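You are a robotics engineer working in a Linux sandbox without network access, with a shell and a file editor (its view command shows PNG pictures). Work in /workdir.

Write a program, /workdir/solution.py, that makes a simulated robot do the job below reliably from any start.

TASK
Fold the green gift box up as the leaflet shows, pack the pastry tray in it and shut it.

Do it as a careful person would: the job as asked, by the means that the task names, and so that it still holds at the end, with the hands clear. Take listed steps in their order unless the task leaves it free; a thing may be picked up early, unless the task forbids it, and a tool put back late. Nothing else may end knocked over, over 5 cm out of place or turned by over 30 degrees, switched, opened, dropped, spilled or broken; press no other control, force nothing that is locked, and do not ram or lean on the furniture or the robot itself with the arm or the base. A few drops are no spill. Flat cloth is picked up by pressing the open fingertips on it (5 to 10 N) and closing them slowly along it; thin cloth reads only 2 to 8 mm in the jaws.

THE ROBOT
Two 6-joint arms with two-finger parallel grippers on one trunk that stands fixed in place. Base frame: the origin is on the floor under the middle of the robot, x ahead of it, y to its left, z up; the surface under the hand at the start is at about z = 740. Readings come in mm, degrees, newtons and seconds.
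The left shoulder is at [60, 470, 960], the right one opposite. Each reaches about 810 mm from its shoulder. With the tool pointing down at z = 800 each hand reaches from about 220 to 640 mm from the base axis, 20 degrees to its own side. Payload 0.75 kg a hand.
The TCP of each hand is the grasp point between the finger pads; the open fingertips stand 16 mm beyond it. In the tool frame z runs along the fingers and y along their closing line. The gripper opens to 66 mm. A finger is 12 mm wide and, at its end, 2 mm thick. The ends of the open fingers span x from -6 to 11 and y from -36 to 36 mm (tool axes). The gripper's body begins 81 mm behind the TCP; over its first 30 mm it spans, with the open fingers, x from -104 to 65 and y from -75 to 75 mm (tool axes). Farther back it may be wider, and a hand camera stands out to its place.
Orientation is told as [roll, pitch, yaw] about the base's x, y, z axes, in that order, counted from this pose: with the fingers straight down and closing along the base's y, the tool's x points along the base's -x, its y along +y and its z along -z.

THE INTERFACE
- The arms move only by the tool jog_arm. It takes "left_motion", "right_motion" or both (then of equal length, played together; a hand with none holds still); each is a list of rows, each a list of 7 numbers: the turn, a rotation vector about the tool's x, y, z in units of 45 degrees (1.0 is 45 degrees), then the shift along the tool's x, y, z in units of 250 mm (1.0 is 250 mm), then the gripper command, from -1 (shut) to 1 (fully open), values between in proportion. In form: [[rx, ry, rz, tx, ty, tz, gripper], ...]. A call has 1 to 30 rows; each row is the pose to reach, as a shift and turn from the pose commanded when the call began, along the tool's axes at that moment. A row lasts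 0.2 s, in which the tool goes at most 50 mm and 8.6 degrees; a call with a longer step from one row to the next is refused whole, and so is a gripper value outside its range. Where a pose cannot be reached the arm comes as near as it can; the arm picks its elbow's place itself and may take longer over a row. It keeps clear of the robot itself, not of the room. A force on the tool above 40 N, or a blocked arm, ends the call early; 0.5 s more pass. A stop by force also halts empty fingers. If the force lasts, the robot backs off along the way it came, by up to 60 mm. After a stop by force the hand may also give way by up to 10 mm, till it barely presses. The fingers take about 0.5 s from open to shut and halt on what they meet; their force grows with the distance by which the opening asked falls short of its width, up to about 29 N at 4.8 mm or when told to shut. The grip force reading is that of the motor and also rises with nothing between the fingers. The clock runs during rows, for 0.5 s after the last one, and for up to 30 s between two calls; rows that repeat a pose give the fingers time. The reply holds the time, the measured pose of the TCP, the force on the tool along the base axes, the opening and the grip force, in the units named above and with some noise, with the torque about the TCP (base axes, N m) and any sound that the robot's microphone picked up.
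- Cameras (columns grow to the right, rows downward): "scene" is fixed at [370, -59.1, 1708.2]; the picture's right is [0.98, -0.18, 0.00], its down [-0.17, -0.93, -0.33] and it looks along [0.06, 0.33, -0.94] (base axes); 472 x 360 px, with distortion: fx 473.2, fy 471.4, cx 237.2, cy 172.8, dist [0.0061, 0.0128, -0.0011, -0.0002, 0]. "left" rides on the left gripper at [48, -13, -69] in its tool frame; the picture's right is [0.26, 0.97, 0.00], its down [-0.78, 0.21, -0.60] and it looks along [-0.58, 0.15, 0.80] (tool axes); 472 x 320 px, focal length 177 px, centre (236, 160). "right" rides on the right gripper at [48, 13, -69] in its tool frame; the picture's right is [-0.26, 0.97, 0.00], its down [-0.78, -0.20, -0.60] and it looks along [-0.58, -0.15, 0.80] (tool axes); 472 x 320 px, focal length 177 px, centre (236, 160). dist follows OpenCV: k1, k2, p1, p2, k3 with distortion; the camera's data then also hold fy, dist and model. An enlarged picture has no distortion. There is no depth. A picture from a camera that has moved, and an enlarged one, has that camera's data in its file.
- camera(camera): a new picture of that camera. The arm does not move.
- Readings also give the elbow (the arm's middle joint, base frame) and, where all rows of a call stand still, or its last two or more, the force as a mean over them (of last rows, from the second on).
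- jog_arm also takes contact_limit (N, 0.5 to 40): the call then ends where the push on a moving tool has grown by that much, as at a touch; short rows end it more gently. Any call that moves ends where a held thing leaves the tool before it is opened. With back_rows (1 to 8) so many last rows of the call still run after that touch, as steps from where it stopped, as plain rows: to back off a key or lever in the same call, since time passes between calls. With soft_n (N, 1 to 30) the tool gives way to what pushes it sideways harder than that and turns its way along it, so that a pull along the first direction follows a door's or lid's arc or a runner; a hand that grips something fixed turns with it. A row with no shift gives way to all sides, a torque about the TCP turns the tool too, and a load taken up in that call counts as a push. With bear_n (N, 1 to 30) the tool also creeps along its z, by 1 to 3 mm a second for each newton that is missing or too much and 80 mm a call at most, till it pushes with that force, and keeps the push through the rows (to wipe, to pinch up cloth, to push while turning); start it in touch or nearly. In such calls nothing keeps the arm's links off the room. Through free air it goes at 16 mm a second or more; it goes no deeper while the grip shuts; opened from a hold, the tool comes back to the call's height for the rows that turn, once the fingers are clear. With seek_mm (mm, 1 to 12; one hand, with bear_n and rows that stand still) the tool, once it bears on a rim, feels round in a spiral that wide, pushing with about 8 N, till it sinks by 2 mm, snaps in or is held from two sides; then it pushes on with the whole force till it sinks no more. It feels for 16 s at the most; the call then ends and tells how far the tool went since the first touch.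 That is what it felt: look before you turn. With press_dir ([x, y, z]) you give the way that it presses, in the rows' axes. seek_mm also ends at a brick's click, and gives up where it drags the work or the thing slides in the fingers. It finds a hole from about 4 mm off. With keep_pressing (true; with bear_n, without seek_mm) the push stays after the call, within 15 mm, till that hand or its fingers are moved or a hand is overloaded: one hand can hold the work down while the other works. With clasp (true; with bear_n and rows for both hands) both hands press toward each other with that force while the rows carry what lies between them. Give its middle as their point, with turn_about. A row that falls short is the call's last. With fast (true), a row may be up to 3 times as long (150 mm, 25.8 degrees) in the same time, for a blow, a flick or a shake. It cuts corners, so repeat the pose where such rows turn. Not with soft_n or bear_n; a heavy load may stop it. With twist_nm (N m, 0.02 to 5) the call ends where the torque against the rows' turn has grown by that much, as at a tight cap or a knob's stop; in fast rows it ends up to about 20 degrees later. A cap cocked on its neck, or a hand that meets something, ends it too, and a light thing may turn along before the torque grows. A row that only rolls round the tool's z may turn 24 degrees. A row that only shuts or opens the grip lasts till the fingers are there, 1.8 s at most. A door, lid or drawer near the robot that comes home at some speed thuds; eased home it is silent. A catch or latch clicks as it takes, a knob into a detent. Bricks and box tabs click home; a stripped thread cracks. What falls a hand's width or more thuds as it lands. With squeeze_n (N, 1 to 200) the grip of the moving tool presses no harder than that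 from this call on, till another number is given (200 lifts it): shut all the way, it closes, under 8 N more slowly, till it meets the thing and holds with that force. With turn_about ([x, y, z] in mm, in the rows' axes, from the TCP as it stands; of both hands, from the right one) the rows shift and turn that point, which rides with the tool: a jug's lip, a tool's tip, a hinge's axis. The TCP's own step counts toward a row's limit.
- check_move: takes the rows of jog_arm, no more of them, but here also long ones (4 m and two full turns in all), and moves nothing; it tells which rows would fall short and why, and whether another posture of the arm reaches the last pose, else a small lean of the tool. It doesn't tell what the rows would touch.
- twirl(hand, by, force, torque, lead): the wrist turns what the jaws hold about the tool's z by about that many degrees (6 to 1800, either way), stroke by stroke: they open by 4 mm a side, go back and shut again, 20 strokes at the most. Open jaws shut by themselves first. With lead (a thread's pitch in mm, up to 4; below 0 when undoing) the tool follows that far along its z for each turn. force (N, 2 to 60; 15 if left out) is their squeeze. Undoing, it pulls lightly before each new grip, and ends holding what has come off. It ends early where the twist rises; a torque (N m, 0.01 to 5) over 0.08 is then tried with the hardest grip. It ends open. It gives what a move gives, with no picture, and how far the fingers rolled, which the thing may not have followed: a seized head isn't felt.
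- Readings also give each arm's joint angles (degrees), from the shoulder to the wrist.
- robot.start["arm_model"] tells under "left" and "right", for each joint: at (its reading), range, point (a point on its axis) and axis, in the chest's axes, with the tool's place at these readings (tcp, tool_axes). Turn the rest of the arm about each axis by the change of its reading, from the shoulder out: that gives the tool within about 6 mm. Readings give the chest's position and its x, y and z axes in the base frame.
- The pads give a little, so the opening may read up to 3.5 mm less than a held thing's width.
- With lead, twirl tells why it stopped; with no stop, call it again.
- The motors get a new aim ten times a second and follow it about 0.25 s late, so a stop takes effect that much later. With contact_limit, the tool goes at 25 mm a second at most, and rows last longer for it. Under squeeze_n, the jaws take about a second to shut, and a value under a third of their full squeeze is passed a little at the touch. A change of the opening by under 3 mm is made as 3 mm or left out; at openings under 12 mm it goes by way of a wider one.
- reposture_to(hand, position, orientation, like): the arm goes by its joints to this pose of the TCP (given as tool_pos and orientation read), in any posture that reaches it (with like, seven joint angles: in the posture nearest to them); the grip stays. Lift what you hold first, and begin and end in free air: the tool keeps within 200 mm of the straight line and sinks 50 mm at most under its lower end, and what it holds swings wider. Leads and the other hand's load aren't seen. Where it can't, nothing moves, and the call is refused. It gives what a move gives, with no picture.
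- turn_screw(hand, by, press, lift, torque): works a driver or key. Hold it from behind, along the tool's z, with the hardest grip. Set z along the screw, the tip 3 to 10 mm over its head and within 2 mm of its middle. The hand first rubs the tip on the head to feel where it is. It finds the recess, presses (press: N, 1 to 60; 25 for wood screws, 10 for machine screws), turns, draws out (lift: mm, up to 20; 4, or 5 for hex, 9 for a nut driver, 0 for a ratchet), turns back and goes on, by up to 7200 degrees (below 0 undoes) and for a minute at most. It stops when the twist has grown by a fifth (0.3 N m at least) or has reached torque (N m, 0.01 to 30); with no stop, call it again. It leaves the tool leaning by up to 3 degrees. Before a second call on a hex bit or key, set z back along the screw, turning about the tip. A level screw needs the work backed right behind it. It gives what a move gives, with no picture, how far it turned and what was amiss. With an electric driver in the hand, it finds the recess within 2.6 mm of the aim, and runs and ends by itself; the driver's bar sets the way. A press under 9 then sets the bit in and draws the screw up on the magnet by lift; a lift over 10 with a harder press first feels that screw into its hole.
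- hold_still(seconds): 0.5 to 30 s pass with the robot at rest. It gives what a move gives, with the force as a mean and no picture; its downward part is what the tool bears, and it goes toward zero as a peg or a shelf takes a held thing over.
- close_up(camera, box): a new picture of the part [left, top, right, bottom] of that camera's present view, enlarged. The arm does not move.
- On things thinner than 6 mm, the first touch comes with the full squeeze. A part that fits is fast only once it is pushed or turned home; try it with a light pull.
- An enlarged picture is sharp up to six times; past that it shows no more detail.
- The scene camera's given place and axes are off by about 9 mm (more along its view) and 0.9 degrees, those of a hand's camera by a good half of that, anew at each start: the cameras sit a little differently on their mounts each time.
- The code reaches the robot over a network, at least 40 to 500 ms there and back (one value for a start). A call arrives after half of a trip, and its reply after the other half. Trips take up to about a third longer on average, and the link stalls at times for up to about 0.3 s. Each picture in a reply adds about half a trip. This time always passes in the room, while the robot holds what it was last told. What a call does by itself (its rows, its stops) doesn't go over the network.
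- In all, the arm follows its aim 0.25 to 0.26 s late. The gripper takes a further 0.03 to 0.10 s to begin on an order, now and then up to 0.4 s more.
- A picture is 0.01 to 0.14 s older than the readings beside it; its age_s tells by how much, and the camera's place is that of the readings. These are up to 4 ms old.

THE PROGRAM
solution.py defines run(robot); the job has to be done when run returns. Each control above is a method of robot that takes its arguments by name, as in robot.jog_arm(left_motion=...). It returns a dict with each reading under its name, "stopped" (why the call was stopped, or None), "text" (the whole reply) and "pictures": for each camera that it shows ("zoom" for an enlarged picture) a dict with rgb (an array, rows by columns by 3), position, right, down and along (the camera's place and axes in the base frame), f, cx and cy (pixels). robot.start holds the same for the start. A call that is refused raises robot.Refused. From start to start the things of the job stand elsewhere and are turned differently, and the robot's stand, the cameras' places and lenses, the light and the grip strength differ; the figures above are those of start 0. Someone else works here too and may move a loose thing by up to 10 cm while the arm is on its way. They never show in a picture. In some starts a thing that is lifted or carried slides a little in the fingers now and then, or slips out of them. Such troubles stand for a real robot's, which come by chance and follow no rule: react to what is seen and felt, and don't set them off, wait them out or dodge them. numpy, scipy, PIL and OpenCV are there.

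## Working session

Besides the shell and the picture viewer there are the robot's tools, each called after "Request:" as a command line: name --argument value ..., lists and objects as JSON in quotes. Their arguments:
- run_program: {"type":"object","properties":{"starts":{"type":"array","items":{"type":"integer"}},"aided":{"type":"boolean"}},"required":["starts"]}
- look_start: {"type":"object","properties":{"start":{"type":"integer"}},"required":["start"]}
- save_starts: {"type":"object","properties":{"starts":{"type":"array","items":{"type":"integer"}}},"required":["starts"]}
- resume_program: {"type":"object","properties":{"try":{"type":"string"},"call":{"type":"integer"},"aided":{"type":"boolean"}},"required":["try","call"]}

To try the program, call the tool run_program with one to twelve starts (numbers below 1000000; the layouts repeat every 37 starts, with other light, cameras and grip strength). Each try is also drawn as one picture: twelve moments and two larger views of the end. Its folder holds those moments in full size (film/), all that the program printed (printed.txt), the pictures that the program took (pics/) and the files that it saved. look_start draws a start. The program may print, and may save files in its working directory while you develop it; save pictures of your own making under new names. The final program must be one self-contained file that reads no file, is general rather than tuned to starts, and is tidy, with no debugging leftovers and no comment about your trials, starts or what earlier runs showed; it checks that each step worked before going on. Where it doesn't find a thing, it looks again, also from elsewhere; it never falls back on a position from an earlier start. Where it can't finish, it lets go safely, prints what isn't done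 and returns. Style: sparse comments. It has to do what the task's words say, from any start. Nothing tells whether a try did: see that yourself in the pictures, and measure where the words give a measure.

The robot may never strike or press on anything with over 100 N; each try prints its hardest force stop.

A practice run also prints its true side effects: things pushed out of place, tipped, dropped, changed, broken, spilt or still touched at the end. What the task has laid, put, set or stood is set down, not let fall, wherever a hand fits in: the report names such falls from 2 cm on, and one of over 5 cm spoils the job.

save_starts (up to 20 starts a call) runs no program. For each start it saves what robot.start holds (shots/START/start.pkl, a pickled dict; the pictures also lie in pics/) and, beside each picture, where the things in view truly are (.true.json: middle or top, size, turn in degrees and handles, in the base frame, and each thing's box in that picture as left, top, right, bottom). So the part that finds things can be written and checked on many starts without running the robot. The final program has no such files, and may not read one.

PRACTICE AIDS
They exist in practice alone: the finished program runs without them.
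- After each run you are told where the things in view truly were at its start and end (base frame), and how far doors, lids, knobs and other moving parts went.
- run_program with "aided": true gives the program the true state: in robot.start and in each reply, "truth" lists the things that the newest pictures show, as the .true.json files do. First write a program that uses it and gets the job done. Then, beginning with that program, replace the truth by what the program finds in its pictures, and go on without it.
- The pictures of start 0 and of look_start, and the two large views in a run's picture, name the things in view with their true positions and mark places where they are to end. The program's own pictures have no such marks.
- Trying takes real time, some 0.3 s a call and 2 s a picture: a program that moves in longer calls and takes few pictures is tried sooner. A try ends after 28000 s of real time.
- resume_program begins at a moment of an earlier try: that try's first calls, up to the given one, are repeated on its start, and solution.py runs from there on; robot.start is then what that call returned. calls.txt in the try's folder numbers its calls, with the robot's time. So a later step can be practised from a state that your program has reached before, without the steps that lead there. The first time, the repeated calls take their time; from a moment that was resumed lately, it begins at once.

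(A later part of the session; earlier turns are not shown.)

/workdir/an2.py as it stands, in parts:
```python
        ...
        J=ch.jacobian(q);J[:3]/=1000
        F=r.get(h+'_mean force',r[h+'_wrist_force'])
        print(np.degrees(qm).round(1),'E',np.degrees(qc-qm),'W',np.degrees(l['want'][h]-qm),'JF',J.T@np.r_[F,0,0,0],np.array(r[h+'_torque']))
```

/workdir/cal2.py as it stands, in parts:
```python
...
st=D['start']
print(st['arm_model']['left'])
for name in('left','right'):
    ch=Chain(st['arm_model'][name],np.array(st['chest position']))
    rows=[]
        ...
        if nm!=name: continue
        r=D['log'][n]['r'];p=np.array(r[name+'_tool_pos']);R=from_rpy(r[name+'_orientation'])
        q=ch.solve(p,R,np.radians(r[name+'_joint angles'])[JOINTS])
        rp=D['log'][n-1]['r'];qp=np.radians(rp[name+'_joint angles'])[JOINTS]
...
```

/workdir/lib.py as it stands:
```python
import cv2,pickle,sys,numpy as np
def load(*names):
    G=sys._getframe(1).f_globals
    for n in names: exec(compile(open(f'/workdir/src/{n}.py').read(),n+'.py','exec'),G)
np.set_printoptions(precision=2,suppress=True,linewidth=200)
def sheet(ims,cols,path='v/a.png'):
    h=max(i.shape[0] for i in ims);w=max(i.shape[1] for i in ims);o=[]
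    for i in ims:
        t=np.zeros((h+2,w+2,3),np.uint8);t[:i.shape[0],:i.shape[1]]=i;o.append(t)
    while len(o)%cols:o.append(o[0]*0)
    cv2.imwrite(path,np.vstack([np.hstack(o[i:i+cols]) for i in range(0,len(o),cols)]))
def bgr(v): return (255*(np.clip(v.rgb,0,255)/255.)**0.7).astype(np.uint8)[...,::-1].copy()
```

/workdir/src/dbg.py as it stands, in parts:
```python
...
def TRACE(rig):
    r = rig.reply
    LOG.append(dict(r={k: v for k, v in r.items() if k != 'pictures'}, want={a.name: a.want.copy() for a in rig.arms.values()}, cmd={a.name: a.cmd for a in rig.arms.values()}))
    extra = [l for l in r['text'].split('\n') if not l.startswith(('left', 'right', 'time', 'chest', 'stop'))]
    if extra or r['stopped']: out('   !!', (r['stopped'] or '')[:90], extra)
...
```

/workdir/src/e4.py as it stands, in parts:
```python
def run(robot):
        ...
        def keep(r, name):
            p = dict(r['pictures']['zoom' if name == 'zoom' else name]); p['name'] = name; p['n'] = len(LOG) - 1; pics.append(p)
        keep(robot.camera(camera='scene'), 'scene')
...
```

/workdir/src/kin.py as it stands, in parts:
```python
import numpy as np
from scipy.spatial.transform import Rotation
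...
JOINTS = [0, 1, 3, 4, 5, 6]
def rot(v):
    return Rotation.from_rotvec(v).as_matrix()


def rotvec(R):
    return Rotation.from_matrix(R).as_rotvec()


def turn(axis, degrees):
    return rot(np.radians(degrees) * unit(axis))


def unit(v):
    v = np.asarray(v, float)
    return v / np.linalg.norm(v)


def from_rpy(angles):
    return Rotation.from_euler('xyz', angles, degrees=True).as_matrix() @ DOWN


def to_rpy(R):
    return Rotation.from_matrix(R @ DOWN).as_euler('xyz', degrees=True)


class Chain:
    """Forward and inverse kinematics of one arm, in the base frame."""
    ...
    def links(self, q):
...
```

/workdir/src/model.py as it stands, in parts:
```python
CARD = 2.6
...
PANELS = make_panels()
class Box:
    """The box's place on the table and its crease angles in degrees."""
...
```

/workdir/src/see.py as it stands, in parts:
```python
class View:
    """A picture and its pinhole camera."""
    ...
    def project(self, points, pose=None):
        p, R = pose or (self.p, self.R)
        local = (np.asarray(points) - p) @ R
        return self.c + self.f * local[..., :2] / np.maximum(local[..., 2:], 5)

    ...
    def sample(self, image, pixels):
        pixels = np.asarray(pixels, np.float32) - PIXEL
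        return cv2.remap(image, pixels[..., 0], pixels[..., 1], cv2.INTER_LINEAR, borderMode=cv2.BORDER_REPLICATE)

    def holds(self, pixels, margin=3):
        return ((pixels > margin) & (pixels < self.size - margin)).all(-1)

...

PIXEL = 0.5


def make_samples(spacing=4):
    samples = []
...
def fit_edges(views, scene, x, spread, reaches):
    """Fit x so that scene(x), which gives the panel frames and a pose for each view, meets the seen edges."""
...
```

View /workdir/v/a.png

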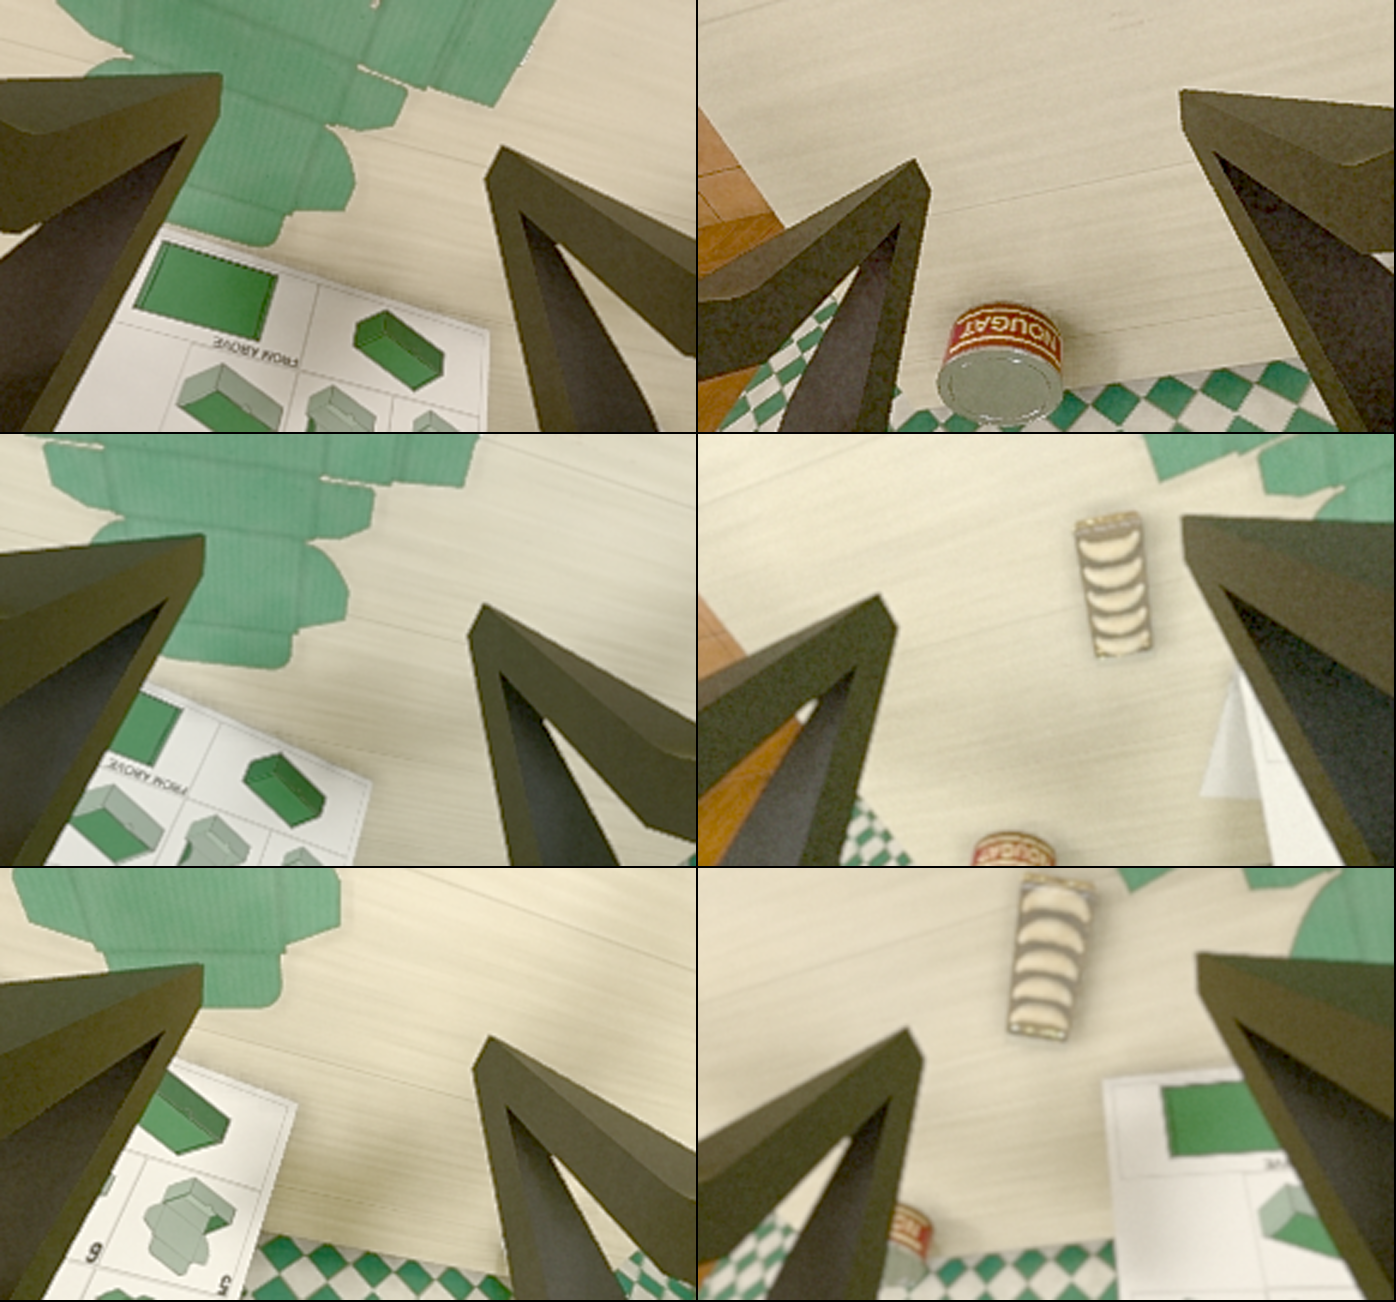

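```bash
cd /workdir && cat > src/fing.py <<'E'
MOUNT = {side: (np.array([48.5, -13.0 * s, -69.0]),
                Rotation.from_matrix(np.array([[0.256 * s, 0.967, 0], [-0.7755, 0.205 * s, -0.597],
                                               [-0.577, 0.153 * s, 0.802]]).T).as_matrix())
         for side, s in SIDES.items()}
FINGER = np.array([[14.5, 6.0, 0.0], [8.0, 0.0, 16.0], [-3.0, 0.0, 16.0], [-9.0, 0.0, 0.0]])


def finger_points(width, sign):
    return (FINGER + [0, width / 2, 0]) * [1, sign, 1]


def finger_corners(view, hand, width, sign):
    """Pixels of the two corners of one fingertip in its own hand's camera, or None."""
    guess = view.project(finger_points(width, sign), MOUNT[hand])
    shade = np.log(cv2.GaussianBlur(view.rgb[..., 1], (0, 0), 0.6) + 10)
    share = np.linspace(0.15, 0.85, 12)[:, None]
    sides = []
    for a, b in zip(guess, guess[1:]):
        normal = unit(b - a) @ [[0, 1], [-1, 0]] * sign
        sides.append((a + share * (b - a), normal))
    shifts = np.mgrid[-24:25, -24:25].reshape(2, -1).T[:, None]
    contrast = sum(np.minimum(view.sample(shade, shifts + points + 3 * normal)
                              - view.sample(shade, shifts + points - 3 * normal), 0.8).mean(1) for points, normal in sides)
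    if contrast.max() < 1.2:
        return None
    lines, steps = [], np.arange(-5, 5.1, 0.25)
    for points, normal in sides:
        points = points + shifts[contrast.argmax()]
        for _ in range(2):
            profile = view.sample(view.rgb[..., 1], points[:, None] + steps[:, None] * normal)
            low, high = profile[:, :5].mean(1, keepdims=True), profile[:, -5:].mean(1, keepdims=True)
            gap = 5.125 - 0.25 * np.clip((profile - low) / np.maximum(high - low, 1), 0, 1).sum(1)
            index = np.arange(len(gap)) - 5.5
            slope = np.median((gap[6:] - gap[:6]) / 6)
            points = points + (np.median(gap - slope * index) + slope * index)[:, None] * normal
        lines.append(np.cross([*points[0], 1], [*points[-1], 1]))
    corners = np.array([np.cross(a, b) for a, b in zip(lines, lines[1:])])
    return corners[:, :2] / corners[:, 2:]
E
cat > f2.py <<'E'
from lib import *
load('kin','model','see','fing')
from scipy.optimize import least_squares
P=pickle.load(open('runs/013_start3/pics.pkl','rb'));D=pickle.load(open('runs/013_start3/log.pkl','rb'))
obs={'left':[],'right':[]};ims=[]
for p in P:
    if p['name'] not in SIDES: continue
    h=p['name'];v=View(p);w=D['log'][p['n']]['r'][h+'_gripper_width']
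    im=cv2.resize(bgr(v),None,fx=2,fy=2,interpolation=cv2.INTER_CUBIC)
    for sg in(1,-1):
        c=finger_corners(v,h,w,sg)
        if c is not None:
            obs[h].append((w,sg,c,v))
            for q in c: cv2.circle(im,tuple(int(a) for a in q*2),2,(0,0,255),-1)
        else: print('none',h,p['n'],sg)
    ims.append(im[150:330,300:640])
sheet(ims,4)
for h,mp,mr in(('left',[-4,-1.24,-7.4],[-.09,.03,.03]),('right',[2.6,.45,-8.8],[.1,-.23,-.34])):
    m0={'left':[49.3,-12.89,-68.71],'right':[48.25,12.77,-69.65]}[h]
    pose=(np.array(m0)+mp,rot(np.radians(mr))@MOUNT[h][1])
    for sg in(1,-1):
        for k in(0,1):
            O=[o for o in obs[h] if o[1]==sg]
            f=lambda x:np.concatenate([o[3].project((x+[0,o[0]/2,0])*[1,sg,1],pose)-o[2][k] for o in O])
            s=least_squares(f,FINGER[k+1],loss='soft_l1',f_scale=.3);print(h,sg,k,s.x,np.median(np.abs(s.fun)),np.abs(s.fun).max())
    print([o[0] for o in obs[h]][:8])
E
python3 f2.py
```

```text
left 1 0 [ 8.64  0.38 16.75] 0.2515735251811151 2.7428413636506264
left 1 1 [-1.05  0.14 15.85] 0.10927899542718933 6.270160332821746
left -1 0 [ 8.6   0.16 17.78] 0.19568006541081218 25.237455377237865
left -1 1 [-2.07  0.15 18.24] 0.7041575933950313 174.3682653279641
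[66.1, 66.1, 66.1, 66.1, 40.0, 40.0, 19.9, 19.9]
right 1 0 [ 9.59 -0.04 16.22] 0.13490291415423172 2.922961829468605
right 1 1 [-0.11 -0.11 15.19] 0.5878346734307485 512.0640420661592
right -1 0 [ 7.6  -0.25 16.59] 0.2749266307365872 1.5224030873131653
right -1 1 [-2.48  0.02 17.08] 0.1264857383890643 1.396983463522247
[66.1, 66.1, 66.1, 66.1, 40.0, 40.0, 19.9, 19.9]
```

View /workdir/v/a.png

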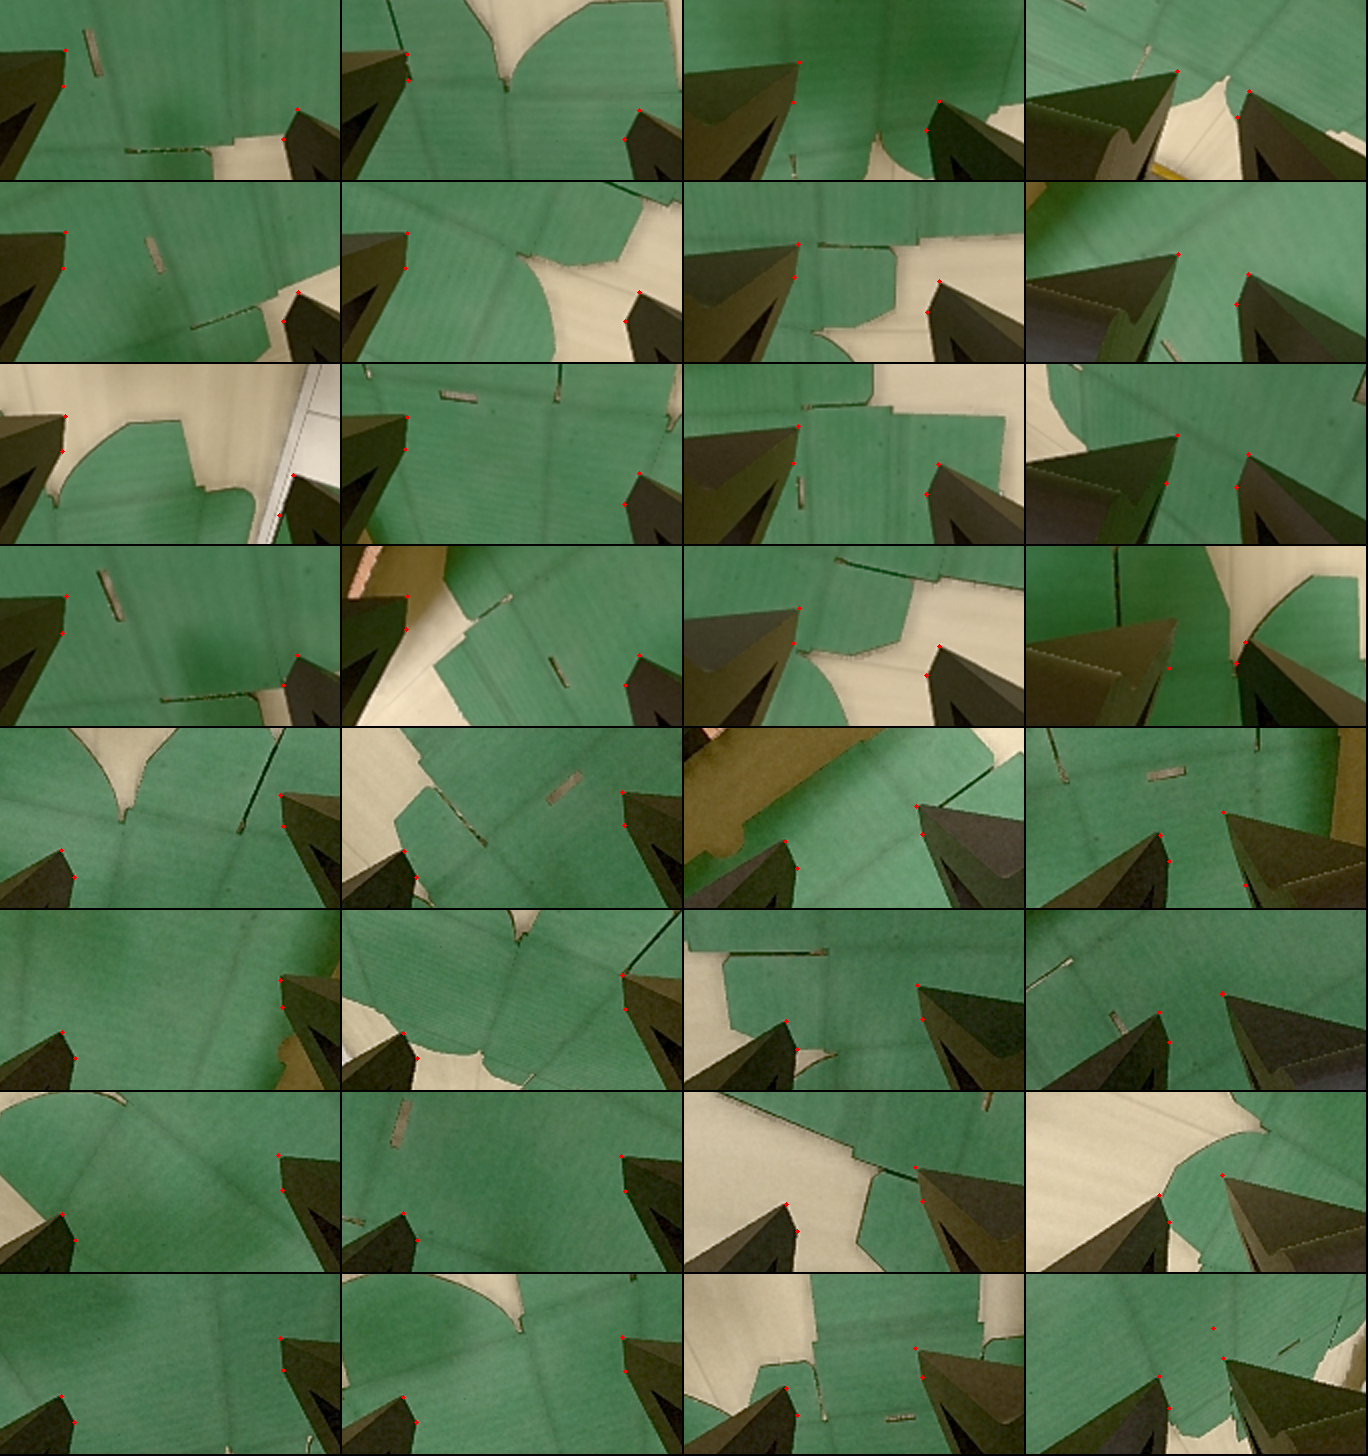

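```bash
cd /workdir
cat > top.py <<'E'
from lib import *
load('kin','model','see')
ims=[]
xs=np.arange(760,80,-4.);ys=np.arange(500,-500,-4.)
X=np.stack([*np.meshgrid(xs,ys,indexing='ij'),np.full((len(xs),len(ys)),740)],-1)
for s in range(37):
    st=pickle.load(open(f'shots/{s}/start.pkl','rb'));v=View(st['pictures']['scene'])
    px=v.project(X).astype(np.float32)
    im=cv2.remap(bgr(v),px[...,0],px[...,1],cv2.INTER_LINEAR)
    for x in(200,600): im[int((760-x)/4),::3]=(0,0,255)
    im[::3,125]=(0,0,255)
    cv2.putText(im,str(s),(3,14),0,0.5,(0,255,255),1);ims.append(im)
sheet(ims,6)
E
python3 top.py
```

```text
(no output)
```

View /workdir/v/a.png

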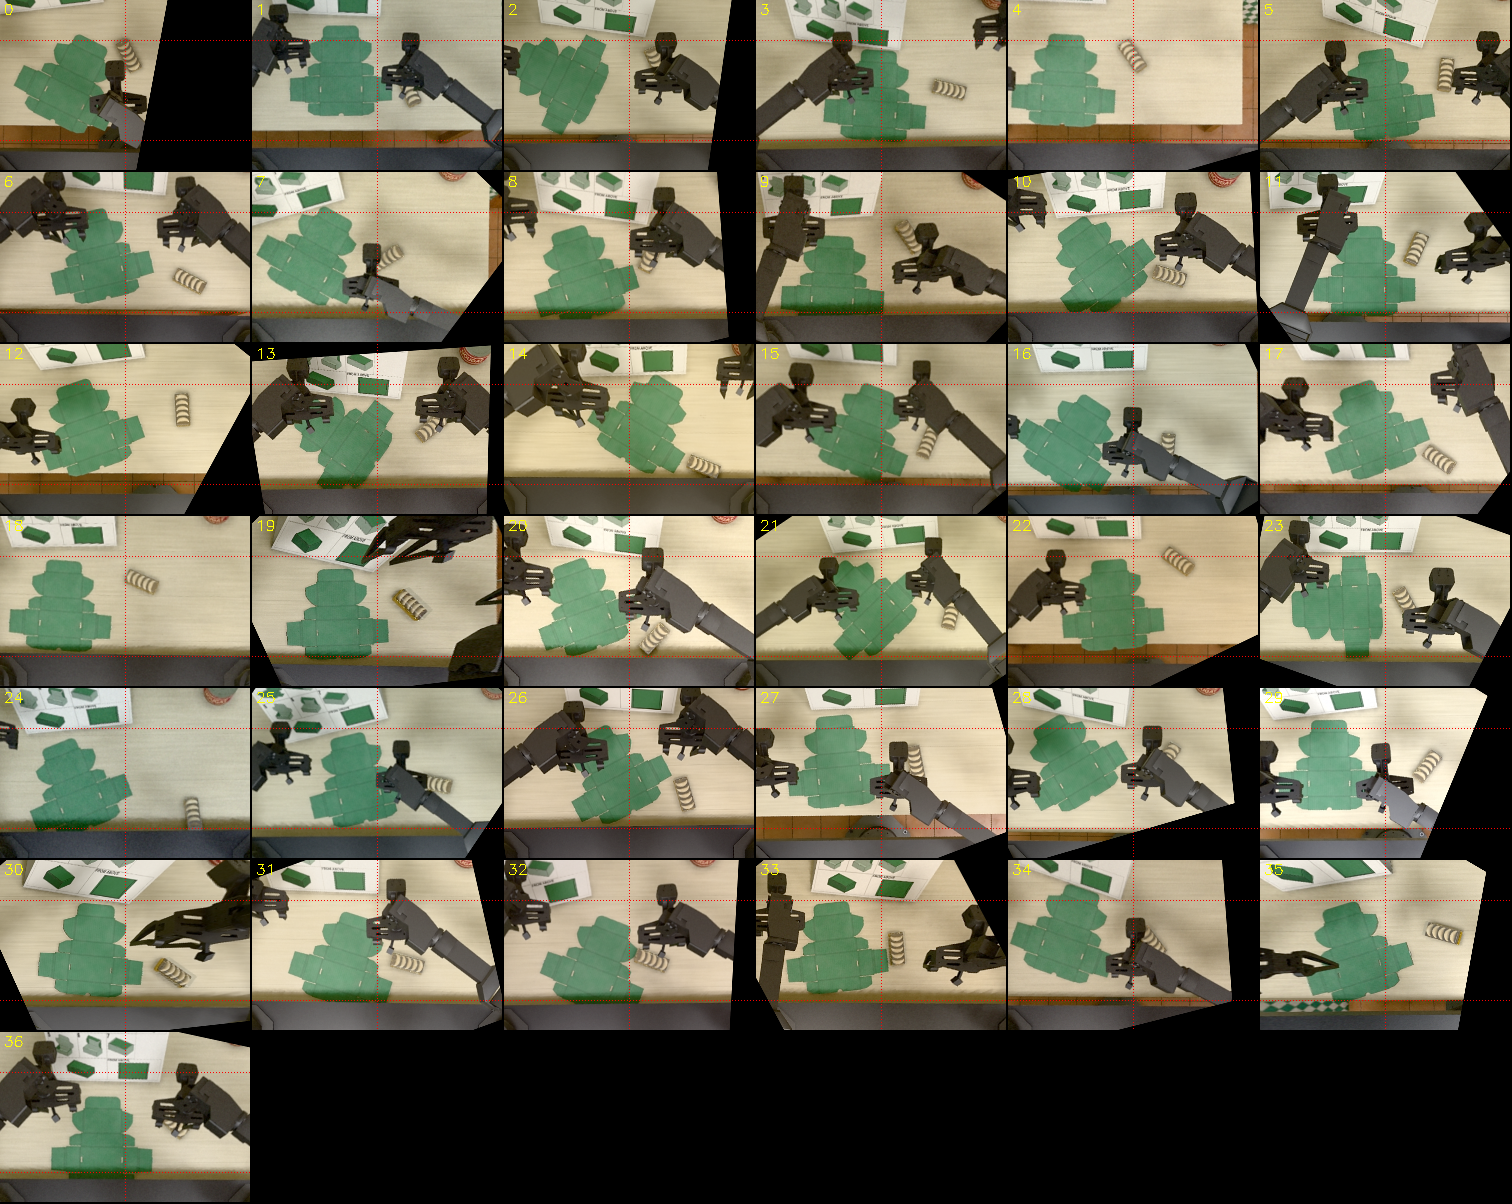

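```bash
cd /workdir
cp src/arm.py src/arm_old.py
cat > src/arm.py <<'E'
TABLE = 740.0
UP = np.array([0.0, 0.0, 1.0])
TIP = np.array([3.3, 0.0, 16.4])
OPEN = 66.0
PLAY = np.radians([0.22, 0.58, 0.52, 0.2, 0.15, 0.35])
REACH = 592


class Failed(Exception):
    pass


def hand_axes(back, across):
    """Tool axes from the direction toward the wrist and the rough direction of the tool's y."""
    z = -unit(back)
    y = unit(across - np.dot(across, z) * z)
    return np.array([np.cross(y, z), y, z]).T


def leaning(azimuth, degrees):
    a, b = np.radians([azimuth, degrees])
    return np.array([np.cos(a) * np.sin(b), np.sin(a) * np.sin(b), np.cos(b)])


class Arm:
    """One arm in calibrated coordinates, with feed-forward for its sag and joint friction."""

    def __init__(self, name, start):
        self.name, self.side = name, SIDES[name]
        self.chain = Chain(start['arm_model'][name], np.array(start['chest position']))
        self.shoulder = self.chain.points[1]
        self.errors = np.zeros(15)
        self.grip = min(start[name + '_gripper_width'], OPEN)
        self.trim = np.zeros(6)
        self.read(start)
        self.resync()

    def read(self, reply):
        self.told = np.array(reply[self.name + '_tool_pos'], float), from_rpy(reply[self.name + '_orientation'])
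        self.q = self.chain.solve(*self.told, np.radians(reply[self.name + '_joint angles'])[JOINTS])
        self.width = reply[self.name + '_gripper_width']
        self.force = np.array(reply[self.name + '_wrist_force'], float)

    def resync(self):
        self.want, self.way = self.q.copy(), np.zeros(6)
        self.cmd = self.chain.pose(self.q + self.sag(self.q))

    def pose(self, q=None, errors=None):
        """True fingertip centre and tool axes at the joint readings q."""
        errors = self.errors if errors is None else errors
        p, R = self.chain.pose((self.q if q is None else q) + np.radians(errors[:6]))
        return p + R @ TIP + errors[6:9], R

    def mount(self, errors=None):
        errors = self.errors if errors is None else errors
        return MOUNT[self.name][0] + errors[9:12], rot(np.radians(errors[12:])) @ MOUNT[self.name][1]

    def eye(self, q=None, errors=None):
        (tip, R), (p, axes) = self.pose(q, errors), self.mount(errors)
        return tip + R @ (p - TIP), R @ axes

    def aim(self):
        return self.pose(self.want)

    def solve(self, tip, R, near):
        bias = np.radians(self.errors[:6])
        return self.chain.solve(tip - R @ TIP - self.errors[6:9], R, near + bias) - bias

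    def posture(self, tip, R):
        """Joint angles for a pose with the elbow up and the wrist bent down, or None."""
        arm = tip - 216 * R[:, 2] - self.shoulder
        if not 215 < np.linalg.norm(arm) < REACH:
            return None
        q = np.array([-np.arctan2(arm[1], arm[0]), 0.2, 1.5, 0, 1.2, 0])
        q[1:3] = 0, 1.7
        for _ in range(12):
            _, _, points, axes = self.chain.links(q)
            J = np.cross(axes[1:3], points[4] - points[1:3]).T
            q[1:3] += np.clip(np.linalg.lstsq(J, self.shoulder + arm - points[4], rcond=None)[0], -0.4, 0.4)
        _, tool, _, axes = self.chain.links(q * [1, 1, 1, 0, 0, 0])
        frame = np.array([np.cross(axes[4], axes[3]), axes[4], axes[3]]).T
        q[3:] = Rotation.from_matrix(frame.T @ R @ tool.T @ frame).as_euler('ZYZ') * [1, 1, np.sign(axes[5] @ axes[3])]
        q = self.solve(tip, R, q)
        fits = (q > self.chain.range[:, 0] + 0.08).all() and (q < self.chain.range[:, 1] - 0.08).all()
        return q if fits and q[4] > 0.25 and np.linalg.norm(self.pose(q)[0] - tip) < 0.5 else None

    def sag(self, q):
        tcp, tool, points, axes = self.chain.links(q)
        lever = lambda j, x: np.cross(axes[j], x - points[j])[2] / 1000
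        hand = tcp - 100 * tool[:, 2]
        return np.radians([0, 1.0 * lever(1, hand) + 3.2 * lever(1, points[2]), 2.4 * lever(2, hand),
                           2.0 * lever(3, hand), 2.0 * lever(4, hand), 0])

    def command(self, q):
        self.way = np.clip(self.way + (q - self.want) / np.radians(0.15), -1, 1)
        self.want = q
        return self.chain.pose(q + self.sag(q) + self.way * PLAY + self.trim)

    def track(self, goals, speed, spin):
        """Times, joint angles and openings along straight pieces through goals of (tip, axes, opening)."""
        (tip, R), grip = self.aim(), self.grip
        rows = [np.r_[0, self.want, grip]]
        for goal in goals:
            tip1, R1, grip1 = (old if new is None else new for old, new in zip((tip, R, grip), (*goal, None, None)))
            shift, spun = np.subtract(tip1, tip), rotvec(R.T @ R1)
            time = max(np.linalg.norm(shift) / speed, np.degrees(np.linalg.norm(spun)) / spin, abs(grip1 - grip) / 100, 1e-3)
            count = int(np.ceil(time / 0.1))
            for k in np.arange(1, count + 1) / count:
                q = self.solve(tip + k * shift, R @ rot(k * spun), rows[-1][1:7])
                rows.append(np.r_[rows[-1][0] + time / count, q, grip + k * (grip1 - grip)])
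            tip, R, grip = np.array(tip1, float), R1, grip1
        return np.array(rows)

    def swing(self, tip, R, grip, height):
        """Like track: up to a clear height, over by the joints, and down to the pose."""
        (start, axes), saved = self.aim(), (self.want, self.grip)
        above = np.r_[tip[:2], max(tip[2], height)]
        goal = self.posture(above, R)
        if goal is None:
            raise Failed(f'the {self.name} hand cannot reach {np.round(tip)}')
        rows = list(self.track([(np.r_[start[:2], max(start[2], height)],)], 200, 40))
        first, last = rows[-1][1:], np.r_[goal, self.grip if grip is None else grip]
        floor = min(max(start[2], height), above[2])
        for k in np.linspace(0, 1, 25)[1:]:
            row = first + k * (last - first)
            (p, A), (p0, A0) = self.pose(row[:6]), self.pose(rows[-1][1:7])
            if p[2] < floor:
                p = np.r_[p[:2], floor]
                row[:6] = self.solve(p, A, row[:6])
            time = max(np.linalg.norm(p - p0) / 220, np.degrees(np.linalg.norm(rotvec(A0.T @ A))) / 39,
                       np.degrees(np.abs(row[:6] - rows[-1][1:7]).max()) / 70, 1e-3)
            rows.append(np.r_[rows[-1][0] + time, row])
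        self.want, self.grip = goal, last[6]
        down = self.track([(tip,)], 150, 40)[1:] + np.r_[rows[-1][0], np.zeros(7)]
        self.want, self.grip = saved
        return np.vstack([rows, down])


class Rig:
    """Both arms and the calls that move them."""

    def __init__(self, robot):
        self.robot = robot
        self.arms = {name: Arm(name, robot.start) for name in SIDES}
        self.left, self.right = self.arms.values()
        self.reply = robot.start

    def take(self, reply):
        self.reply = reply
        for arm in self.arms.values():
            arm.read(reply)
        TRACE(self)
        return reply

    def place(self, arm, tip, R):
        q = arm.posture(tip, R)
        p, axes = arm.chain.pose(q + arm.sag(q))
        like = np.degrees(np.insert(q, 2, 0)).tolist()
        self.take(self.robot.reposture_to(hand=arm.name, position=p.tolist(), orientation=to_rpy(axes).tolist(), like=like))
        arm.cmd, arm.want, arm.way = (p, axes), q, np.zeros(6)

    def move(self, paths, speed=120, spin=38, rest=0, **options):
        return self.play({arm: arm.track(goals, speed, spin) for arm, goals in paths.items()}, rest, **options)

    def travel(self, goals, height=TABLE + 100, rest=0):
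        return self.play({arm: arm.swing(*(*goal, None)[:3], height) for arm, goal in goals.items()}, rest)

    def play(self, tracks, rest=0, **options):
        """Send the tracks, stretched to end together; returns why the robot stopped early, if it did."""
        count = max(1, int(np.ceil(max(track[-1, 0] for track in tracks.values()) / 0.2)))
        shares = np.minimum(np.arange(1, count + rest + 1) / count, 1)
        for part in np.array_split(shares, int(np.ceil(len(shares) / 30))):
            motions = {}
            for arm, track in tracks.items():
                p0, R0 = p, R = arm.cmd
                rows = motions[arm.name + '_motion'] = []
                for share in part:
                    *q, arm.grip = (np.interp(share * track[-1, 0], track[:, 0], column) for column in track.T[1:])
                    p1, R1 = arm.command(np.array(q))
                    shift, spun = p1 - p, rotvec(R.T @ R1)
                    k = 1 / max(1, np.linalg.norm(shift) / 49.5, np.degrees(np.linalg.norm(spun)) / 8.5)
                    p, R = p + k * shift, R @ rot(k * spun)
                    rows.append(np.r_[rotvec(R0.T @ R) / (np.pi / 4), R0.T @ (p - p0) / 250,
                                      np.clip(2 * arm.grip / OPEN - 1, -1, 1)].tolist())
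                arm.cmd = p, R
            reply = self.take(self.robot.jog_arm(**motions, **options))
            if reply['stopped']:
                for arm in tracks:
                    arm.resync()
                    arm.cmd = arm.told
                return reply['stopped']
        return None
E
cat > t1.py <<'E'
from lib import *
load('kin','model','see','fing','arm')
st=pickle.load(open('shots/3/start.pkl','rb'))
rng=np.random.default_rng(0)
for name in SIDES:
    a=Arm(name,st);bad=0;n=0
    print(a.shoulder, np.linalg.norm(a.chain.points[4]-a.pose()[0]), a.chain.axes)
    for i in range(300):
        q=np.radians([rng.uniform(-90,90),rng.uniform(-40,55),rng.uniform(30,140),rng.uniform(-150,150),rng.uniform(20,118),rng.uniform(-165,165)])
        tip,R=a.pose(q)
        q2=a.posture(tip,R);n+=1
        if q2 is None or np.abs(q2-q).max()>0.01:
            bad+=1
            if bad<4:print(np.degrees(q),q2 if q2 is None else np.degrees(q2),np.linalg.norm(tip-216*R[:,2]-a.shoulder))
    print(bad,n)
    for e in (2,11,20,30,40): print(e,np.linalg.norm(a.chain.links(np.radians([0,20,e,0,60,0]))[2][4]-a.shoulder))
E
python3 t1.py
```

```text
[ 59.9 470.  960.1] 216.26706273528262 [[ 0.    0.   -1.  ]
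 [ 0.8   0.6   0.  ]
 [ 0.8   0.6   0.  ]
 [-0.6   0.8   0.04]
 [ 0.8   0.6  -0.  ]
 [ 0.02 -0.02  1.  ]]
[  24.65  -14.37   34.51 -145.04   99.7   136.21] None 595.5814574838568
[ -36.05    0.16   33.12 -112.72   85.72   48.57] None 592.3123693631818
[ 76.94  51.95  31.62 109.09 116.16 150.88] None 599.2179334537933
30 300
2 603.8931114091922
11 605.8575983940289
20 604.0871250510379
30 597.7534805062169
40 586.8710253168709
[  59.9 -470.   960.1] 216.17496250296227 [[ 0.    0.    1.  ]
 [-0.32  0.95  0.  ]
 [-0.32  0.95  0.  ]
 [ 0.93  0.32 -0.19]
 [-0.32  0.95 -0.  ]
 [-0.02 -0.01 -1.  ]]
[ -78.76   13.06   32.02  -21.48   60.7  -136.8 ] None 598.4028810672661
[-75.23  15.77  30.45  69.52  56.12 -78.27] None 596.2591334119314
[  81.19  -37.87   98.97 -144.64   57.44  -61.86] None 437.7541271876152
185 300
2 603.9050621730385
11 605.8634490254883
20 604.0868313466156
30 597.7463539160823
40 586.8571096489142
```

```bash
cd /workdir && python3 - <<'E'
s=open('src/arm.py').read()
s=s.replace("""        q = np.array([-np.arctan2(arm[1], arm[0]), 0.2, 1.5, 0, 1.2, 0])
        q[1:3] = 0, 1.7
""","""        q = np.array([self.chain.axes[0, 2] * np.arctan2(arm[1], arm[0]), 0, 1.7, 0, 0, 0])
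""")
s=s.replace("_, tool, _, axes = self.chain.links(q * [1, 1, 1, 0, 0, 0])","_, tool, _, axes = self.chain.links(q)")
open('src/arm.py','w').write(s)
s=open('src/see.py').read()
s=s.replace("PIXEL = 0.5\n\n\n","")
s="PIXEL = 0.5\n\n\n"+s
open('src/see.py','w').write(s)
s=open('src/fing.py').read()
s=s.replace("FINGER = np.array([[14.5, 6.0, 0.0], [8.0, 0.0, 16.0], [-3.0, 0.0, 16.0], [-9.0, 0.0, 0.0]])","FINGER = np.array([[14.5, 6.0, 0.0], [8.4, 0.0, 16.4], [-1.8, 0.0, 16.4], [-8.5, 0.0, 0.0]])")
open('src/fing.py','w').write(s)
E
sed -i 's/rng.uniform(30,140)/rng.uniform(40,140)/; /for e in/d; /print(a.shoulder/d' t1.py; python3 t1.py
cat > src/eyes.py <<'E'
def find_flat(view):
    """Place and heading of the flat blank in a scene picture, or None."""
    cell = 4.0
    x, y = np.meshgrid(np.arange(-150, 950, cell), np.arange(-700, 800, cell), indexing='ij')
    pixels = view.project(np.dstack([x, y, np.full_like(x, TABLE)]))
    green, light = view.sample(view.green, pixels), view.sample(view.light, pixels)
    lit = light > 0.4 * np.percentile(view.light, 80)
    votes = (view.holds(pixels, 0) * np.where(green > 0.1, 1.0, -1.0 * lit)).astype(np.float32)
    best = 0, None
    for yaw in range(0, 360, 5):
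        shape = np.zeros((151, 151), np.uint8)
        for _, _, _, corners in PANELS.values():
            cv2.fillPoly(shape, [np.round((corners @ turn(UP, yaw).T)[:, 1::-1] / cell + 75).astype(np.int32)], 1)
        shape = 2.0 * shape - cv2.dilate(shape, np.ones((11, 11)))
        score = cv2.matchTemplate(votes, shape.astype(np.float32), cv2.TM_CCORR) / np.abs(shape).sum()
        i, j = np.unravel_index(score.argmax(), score.shape)
        if score[i, j] > max(best[0], 0.4):
            best = score[i, j], (x[i + 75, j + 75], y[i + 75, j + 75], (yaw + 180) % 360 - 180)
    return best[1]


def nudged(pose, x):
    return pose[0] + x[:3], rot(np.radians(x[3:6])) @ pose[1]


def sight_blank(view, box, spread, reach):
    """Pose of a camera in the frame of the flat blank and the root of its information, or None."""
    frames, best = box.frames(), (None, 60, None)
    for guess in np.vstack([np.zeros(6), np.random.default_rng(0).normal(0, 0.45, (6 * (reach > 12), 6)) * spread]):
        reaches = [r for r in (24, 16, 10, 6, 4, 3, 3) if r <= reach]
        fit = fit_edges([view], lambda x: (frames, [nudged((view.p, view.R), x)]), guess, spread, reaches)
        best = max(best, fit, key=lambda fit: fit[1])
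    if best[0] is None:
        return None
    (p, R), (axes, origin) = nudged((view.p, view.R), best[0]), frames['base']
    cover = np.linalg.inv(best[2]) + np.diag([0.4] * 3 + [0.08] * 3) ** 2
    return axes.T @ (p - origin), axes.T @ R, np.linalg.cholesky(np.linalg.inv(cover)).T


class Eyes:
    """The three cameras, calibrated together with the arms on the flat blank."""

    ARM_SPREAD = np.array([1.5, 1.5, 1.5, 2.5, 2.5, 2.5, 3, 3, 2, 5, 5, 7, 0.5, 0.5, 0.5])
    SCENE_SPREAD = np.array([7, 7, 12, 0.8, 0.8, 0.8])

    def __init__(self, rig):
        self.rig, self.robot = rig, rig.robot
        self.nominal = View(rig.robot.start['pictures']['scene'])
        self.errors = np.zeros(6)
        self.sightings, self.places, self.fingers = [], [], []

    def scene(self, points=None):
        """A scene picture, enlarged to the given points if there are any."""
        if points is None:
            view = View(self.robot.camera(camera='scene')['pictures']['scene'])
        else:
            pixels = self.nominal.project(points, nudged((self.nominal.p, self.nominal.R), self.errors))
            middle = (pixels.min(0) + pixels.max(0)) / 2
            half = self.nominal.size / 2 * np.clip(((np.ptp(pixels, axis=0) + 20) / self.nominal.size).max(), 0.2, 1)
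            middle = np.clip(middle, half, self.nominal.size - half)
            view = View(self.robot.close_up(camera='scene', box=np.r_[middle - half, middle + half].tolist())['pictures']['zoom'])
        view.p, view.R = nudged((self.nominal.p, self.nominal.R), self.errors)
        return view

    def hand(self, arm):
        view = View(self.rig.take(self.robot.camera(camera=arm.name))['pictures'][arm.name])
        view.p, view.R = arm.eye()
        return view

    def find_blank(self):
        place = find_flat(self.scene())
        if place is None:
            raise Failed('the flat box is not in sight')
        return Box(*place, TABLE)

    def survey(self, box, arms):
        """Sight the flat blank with the scene camera and these hands, and refit the calibration and its place."""
        sure = len(self.places) >= 2
        view = self.scene(box.corners())
        box.fit([view], ['x', 'y', 'yaw'], [20, 20, 6], [16, 10, 6, 4])
        sighting = sight_blank(view, box, 1.5 * self.SCENE_SPREAD, 6)
        if sighting is None:
            return False
        self.sightings.append((len(self.places), None, None, *sighting))
        for arm in arms:
            view = self.hand(arm)
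            sighting = sight_blank(view, box, np.repeat([7, 2.0] if sure else [15, 5.0], 3), 16 if sure else 24)
            if sighting is not None:
                self.sightings.append((len(self.places), arm, arm.q, *sighting))
            for sign in (1, -1):
                corners = finger_corners(view, arm.name, arm.width, sign) if arm.width > 60 else None
                if corners is not None:
                    self.fingers.append((arm, finger_points(arm.width, sign)[1:3], (corners - view.c) / view.f))
        self.places.append([box.state[k] for k in ('x', 'y', 'yaw')])
        self.calibrate()
        box.state.update(zip(('x', 'y', 'yaw'), self.places[-1]))
        return True

    def calibrate(self):
        arms = list(self.rig.arms.values())
        spread = np.r_[self.ARM_SPREAD, self.ARM_SPREAD, self.SCENE_SPREAD]

        def misses(x):
            errors, places, out = dict(zip(arms, x[:30].reshape(2, 15))), x[36:].reshape(-1, 3), [x[:36] / spread]
            for index, arm, q, p, R, weight in self.sightings:
                eye, axes = arm.eye(q, errors[arm]) if arm else nudged((self.nominal.p, self.nominal.R), x[30:36])
                heading = turn(UP, places[index, 2])
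                origin = np.r_[places[index, :2], TABLE + CARD / 2]
                out.append(weight @ np.r_[origin + heading @ p - eye, np.degrees(rotvec(heading @ R @ axes.T))])
            mounts = {arm: arm.mount(errors[arm]) for arm in arms}
            for arm, points, rays in self.fingers:
                local = (points - mounts[arm][0]) @ mounts[arm][1]
                out.append(((local[:, :2] / local[:, 2:] - rays) / 0.008).ravel())
            return np.concatenate(out)

        x = np.r_[arms[0].errors, arms[1].errors, self.errors, np.ravel(self.places)]
        x = least_squares(misses, x, loss='soft_l1', f_scale=2, x_scale='jac', max_nfev=20).x
        arms[0].errors, arms[1].errors, self.errors, self.places = x[:15], x[15:30], x[30:36], x[36:].reshape(-1, 3).tolist()
        self.misfit = misses(x)
E
cat >> src/model.py <<'E'

    def corners(self):
        return np.vstack([PANELS[name][3] @ R.T + t for name, (R, t) in self.frames().items()])

    def axes(self):
        return turn(UP, self.state['yaw'])

    def at(self, u, v, height):
        """A point in the frame of the box, this high over the table."""
        return np.array([self.state['x'], self.state['y'], TABLE]) + self.axes() @ [u, v, height]

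    def fit(self, views, names, spread, reaches):
        scene = lambda x: (self.frames({**self.state, **dict(zip(names, x))}), [(view.p, view.R) for view in views])
        x, count, info = fit_edges(views, scene, [self.state[name] for name in names], spread, reaches)
        self.state.update(zip(names, x))
        return count, dict(zip(names, np.sqrt(np.diag(np.linalg.inv(info)))))
E
sed -i 's/^import numpy as np$/import cv2\nimport numpy as np\nfrom scipy.optimize import least_squares/' src/kin.py
cat > t2.py <<'E'
from lib import *
load('kin','model','see','fing','arm','eyes')
import json,time
for s in range(37):
    st=pickle.load(open(f'shots/{s}/start.pkl','rb'));v=View(st['pictures']['scene'])
    T={t['name']:t for c in('scene','left','right') for t in json.load(open(f'shots/{s}/pics/000_{c}.true.json'))['things']}['green gift box']
    t=time.time();p=find_flat(v)
    if p is None: print(s,None);continue
    b=Box(*p,TABLE);n,_=b.fit([v],['x','y','yaw'],[20,20,6],[8,5,3,3])
    print(s,np.array([b.state[k] for k in('x','y','yaw')]).round()-[*T['centre'][:2],T['yaw']+90],n,end=' | ')
print(time.time()-t)
E
python3 t2.py
```

```text
[  81.02  -37.1    46.61 -141.66   85.26  -92.32] [ -98.97  -20.38   46.62   46.53   58.42 -117.5 ] 578.0597129551113
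[ -76.46  -37.58   61.53 -109.14   97.85 -114.96] [ 103.5   -34.65   61.54   71.64   80.48 -162.93] 550.9777509085958
[  11.9   -37.42   64.01  142.41   27.94 -118.24] [  21.91  -37.41   64.    140.42   25.15 -126.04] 542.2661858204486
7 300
[-11.95 -37.06  61.76  64.47  30.83 162.28] None 550.3702663541575
[ -9.58 -39.18  46.04  54.59  87.86  24.82] [ 170.37  -17.76   46.08 -121.22  107.62   54.35] 575.4750158214778
[-79.53 -36.01  48.66 -97.7   93.56  54.5 ] [100.37 -23.49  48.63  81.82  88.15  17.07] 571.099597865513
7 300
0 [0. 0. 0.] 262 | 1 [-18.   2.   0.] 333 | 2 [11.  2.  1.] 339 | 3 [-11. -10.   1.] 320 | 4 [ 9. 17.  0.] 289 | 5 [-11. -17.   0.] 246 | 6 [ 0.  8. -1.] 298 | 7 [ 7.  4. -1.] 331 | 8 [-10.  -2.   0.] 300 | 9 [  5. -23.   1.] 269 | 10 [20. -4.  1.] 341 | 11 [-16. -14.  -0.] 294 | 12 [-14.  10.  -1.] 311 | 13 [ 2. 10.  0.] 297 | 14 [ 26. -14.   0.] 332 | 15 [18. 24.  0.] 269 | 16 [-19.   2.   0.] 342 | 17 [-8.  8.  0.] 319 | 18 [ 16. -12.  -1.] 355 | 19 [-12.  13.  -1.] 323 | 20 [13. 21.  0.] 287 | 21 [  3. -12.   0.] 257 | 22 [-10. -15.   0.] 252 | 23 [ 2.  4. -1.] 340 | 24 [  8. -20.   1.] 332 | 25 [ -8. -32.   1.] 210 | 26 [18. -6.  0.] 324 | 27 [-7. 14.  0.] 303 | 28 [-28.  -2.   0.] 255 | 29 [-13.  -8.   0.] 286 | 30 [  1. -12.   0.] 309 | 31 [9. 2. 0.] 293 | 32 [-2.  6.  1.] 295 | 33 [ 11. -12.   0.] 344 | 34 [6. 4. 0.] 339 | 35 [-8. 11.  1.] 168 | 36 [-12.  -3.   0.] 254 | 0.11750221252441406
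```

```bash
cd /workdir && cat > t3.py <<'E'
from lib import *
load('kin','model','see')
import json
P=pickle.load(open('runs/013_start3/pics.pkl','rb'))
big=bgr(View(P[9]))
ims=[]
for s in range(37):
    st=pickle.load(open(f'shots/{s}/start.pkl','rb'))
    for c in('scene','right'):
        T={t['name']:t for t in json.load(open(f'shots/{s}/pics/000_{c}.true.json'))['things']}
        if 'pastry tray' not in T: continue
        l,t,r,b=T['pastry tray']['box'];x,y=(l+r)//2,(t+b)//2
        im=cv2.copyMakeBorder(st['pictures'][c]['rgb'][...,::-1],50,50,50,50,0)[y:y+100,x:x+100]
        if im.shape[:2]==(100,100): ims.append(cv2.resize(im,None,fx=1.4,fy=1.4,interpolation=cv2.INTER_CUBIC))
sheet(ims[:40],10);a=cv2.imread('v/a.png')
top=np.zeros((360,a.shape[1],3),np.uint8);top[:357,:472]=big
r=[p for p in P if p['name']=='right']
top[:320,474:946]=bgr(View(r[10]));top[:320,948:1420]=bgr(View(r[6]))
cv2.imwrite('v/a.png',np.vstack([top,a]))
E
python3 t3.py
```

```text
Traceback (most recent call last):
  File "/workdir/t3.py", line 12, in <module>
    l,t,r,b=T['pastry tray']['box'];x,y=(l+r)//2,(t+b)//2
            ~~~~~~~~~~~~~~~~^^^^^^^
KeyError: 'box'
```

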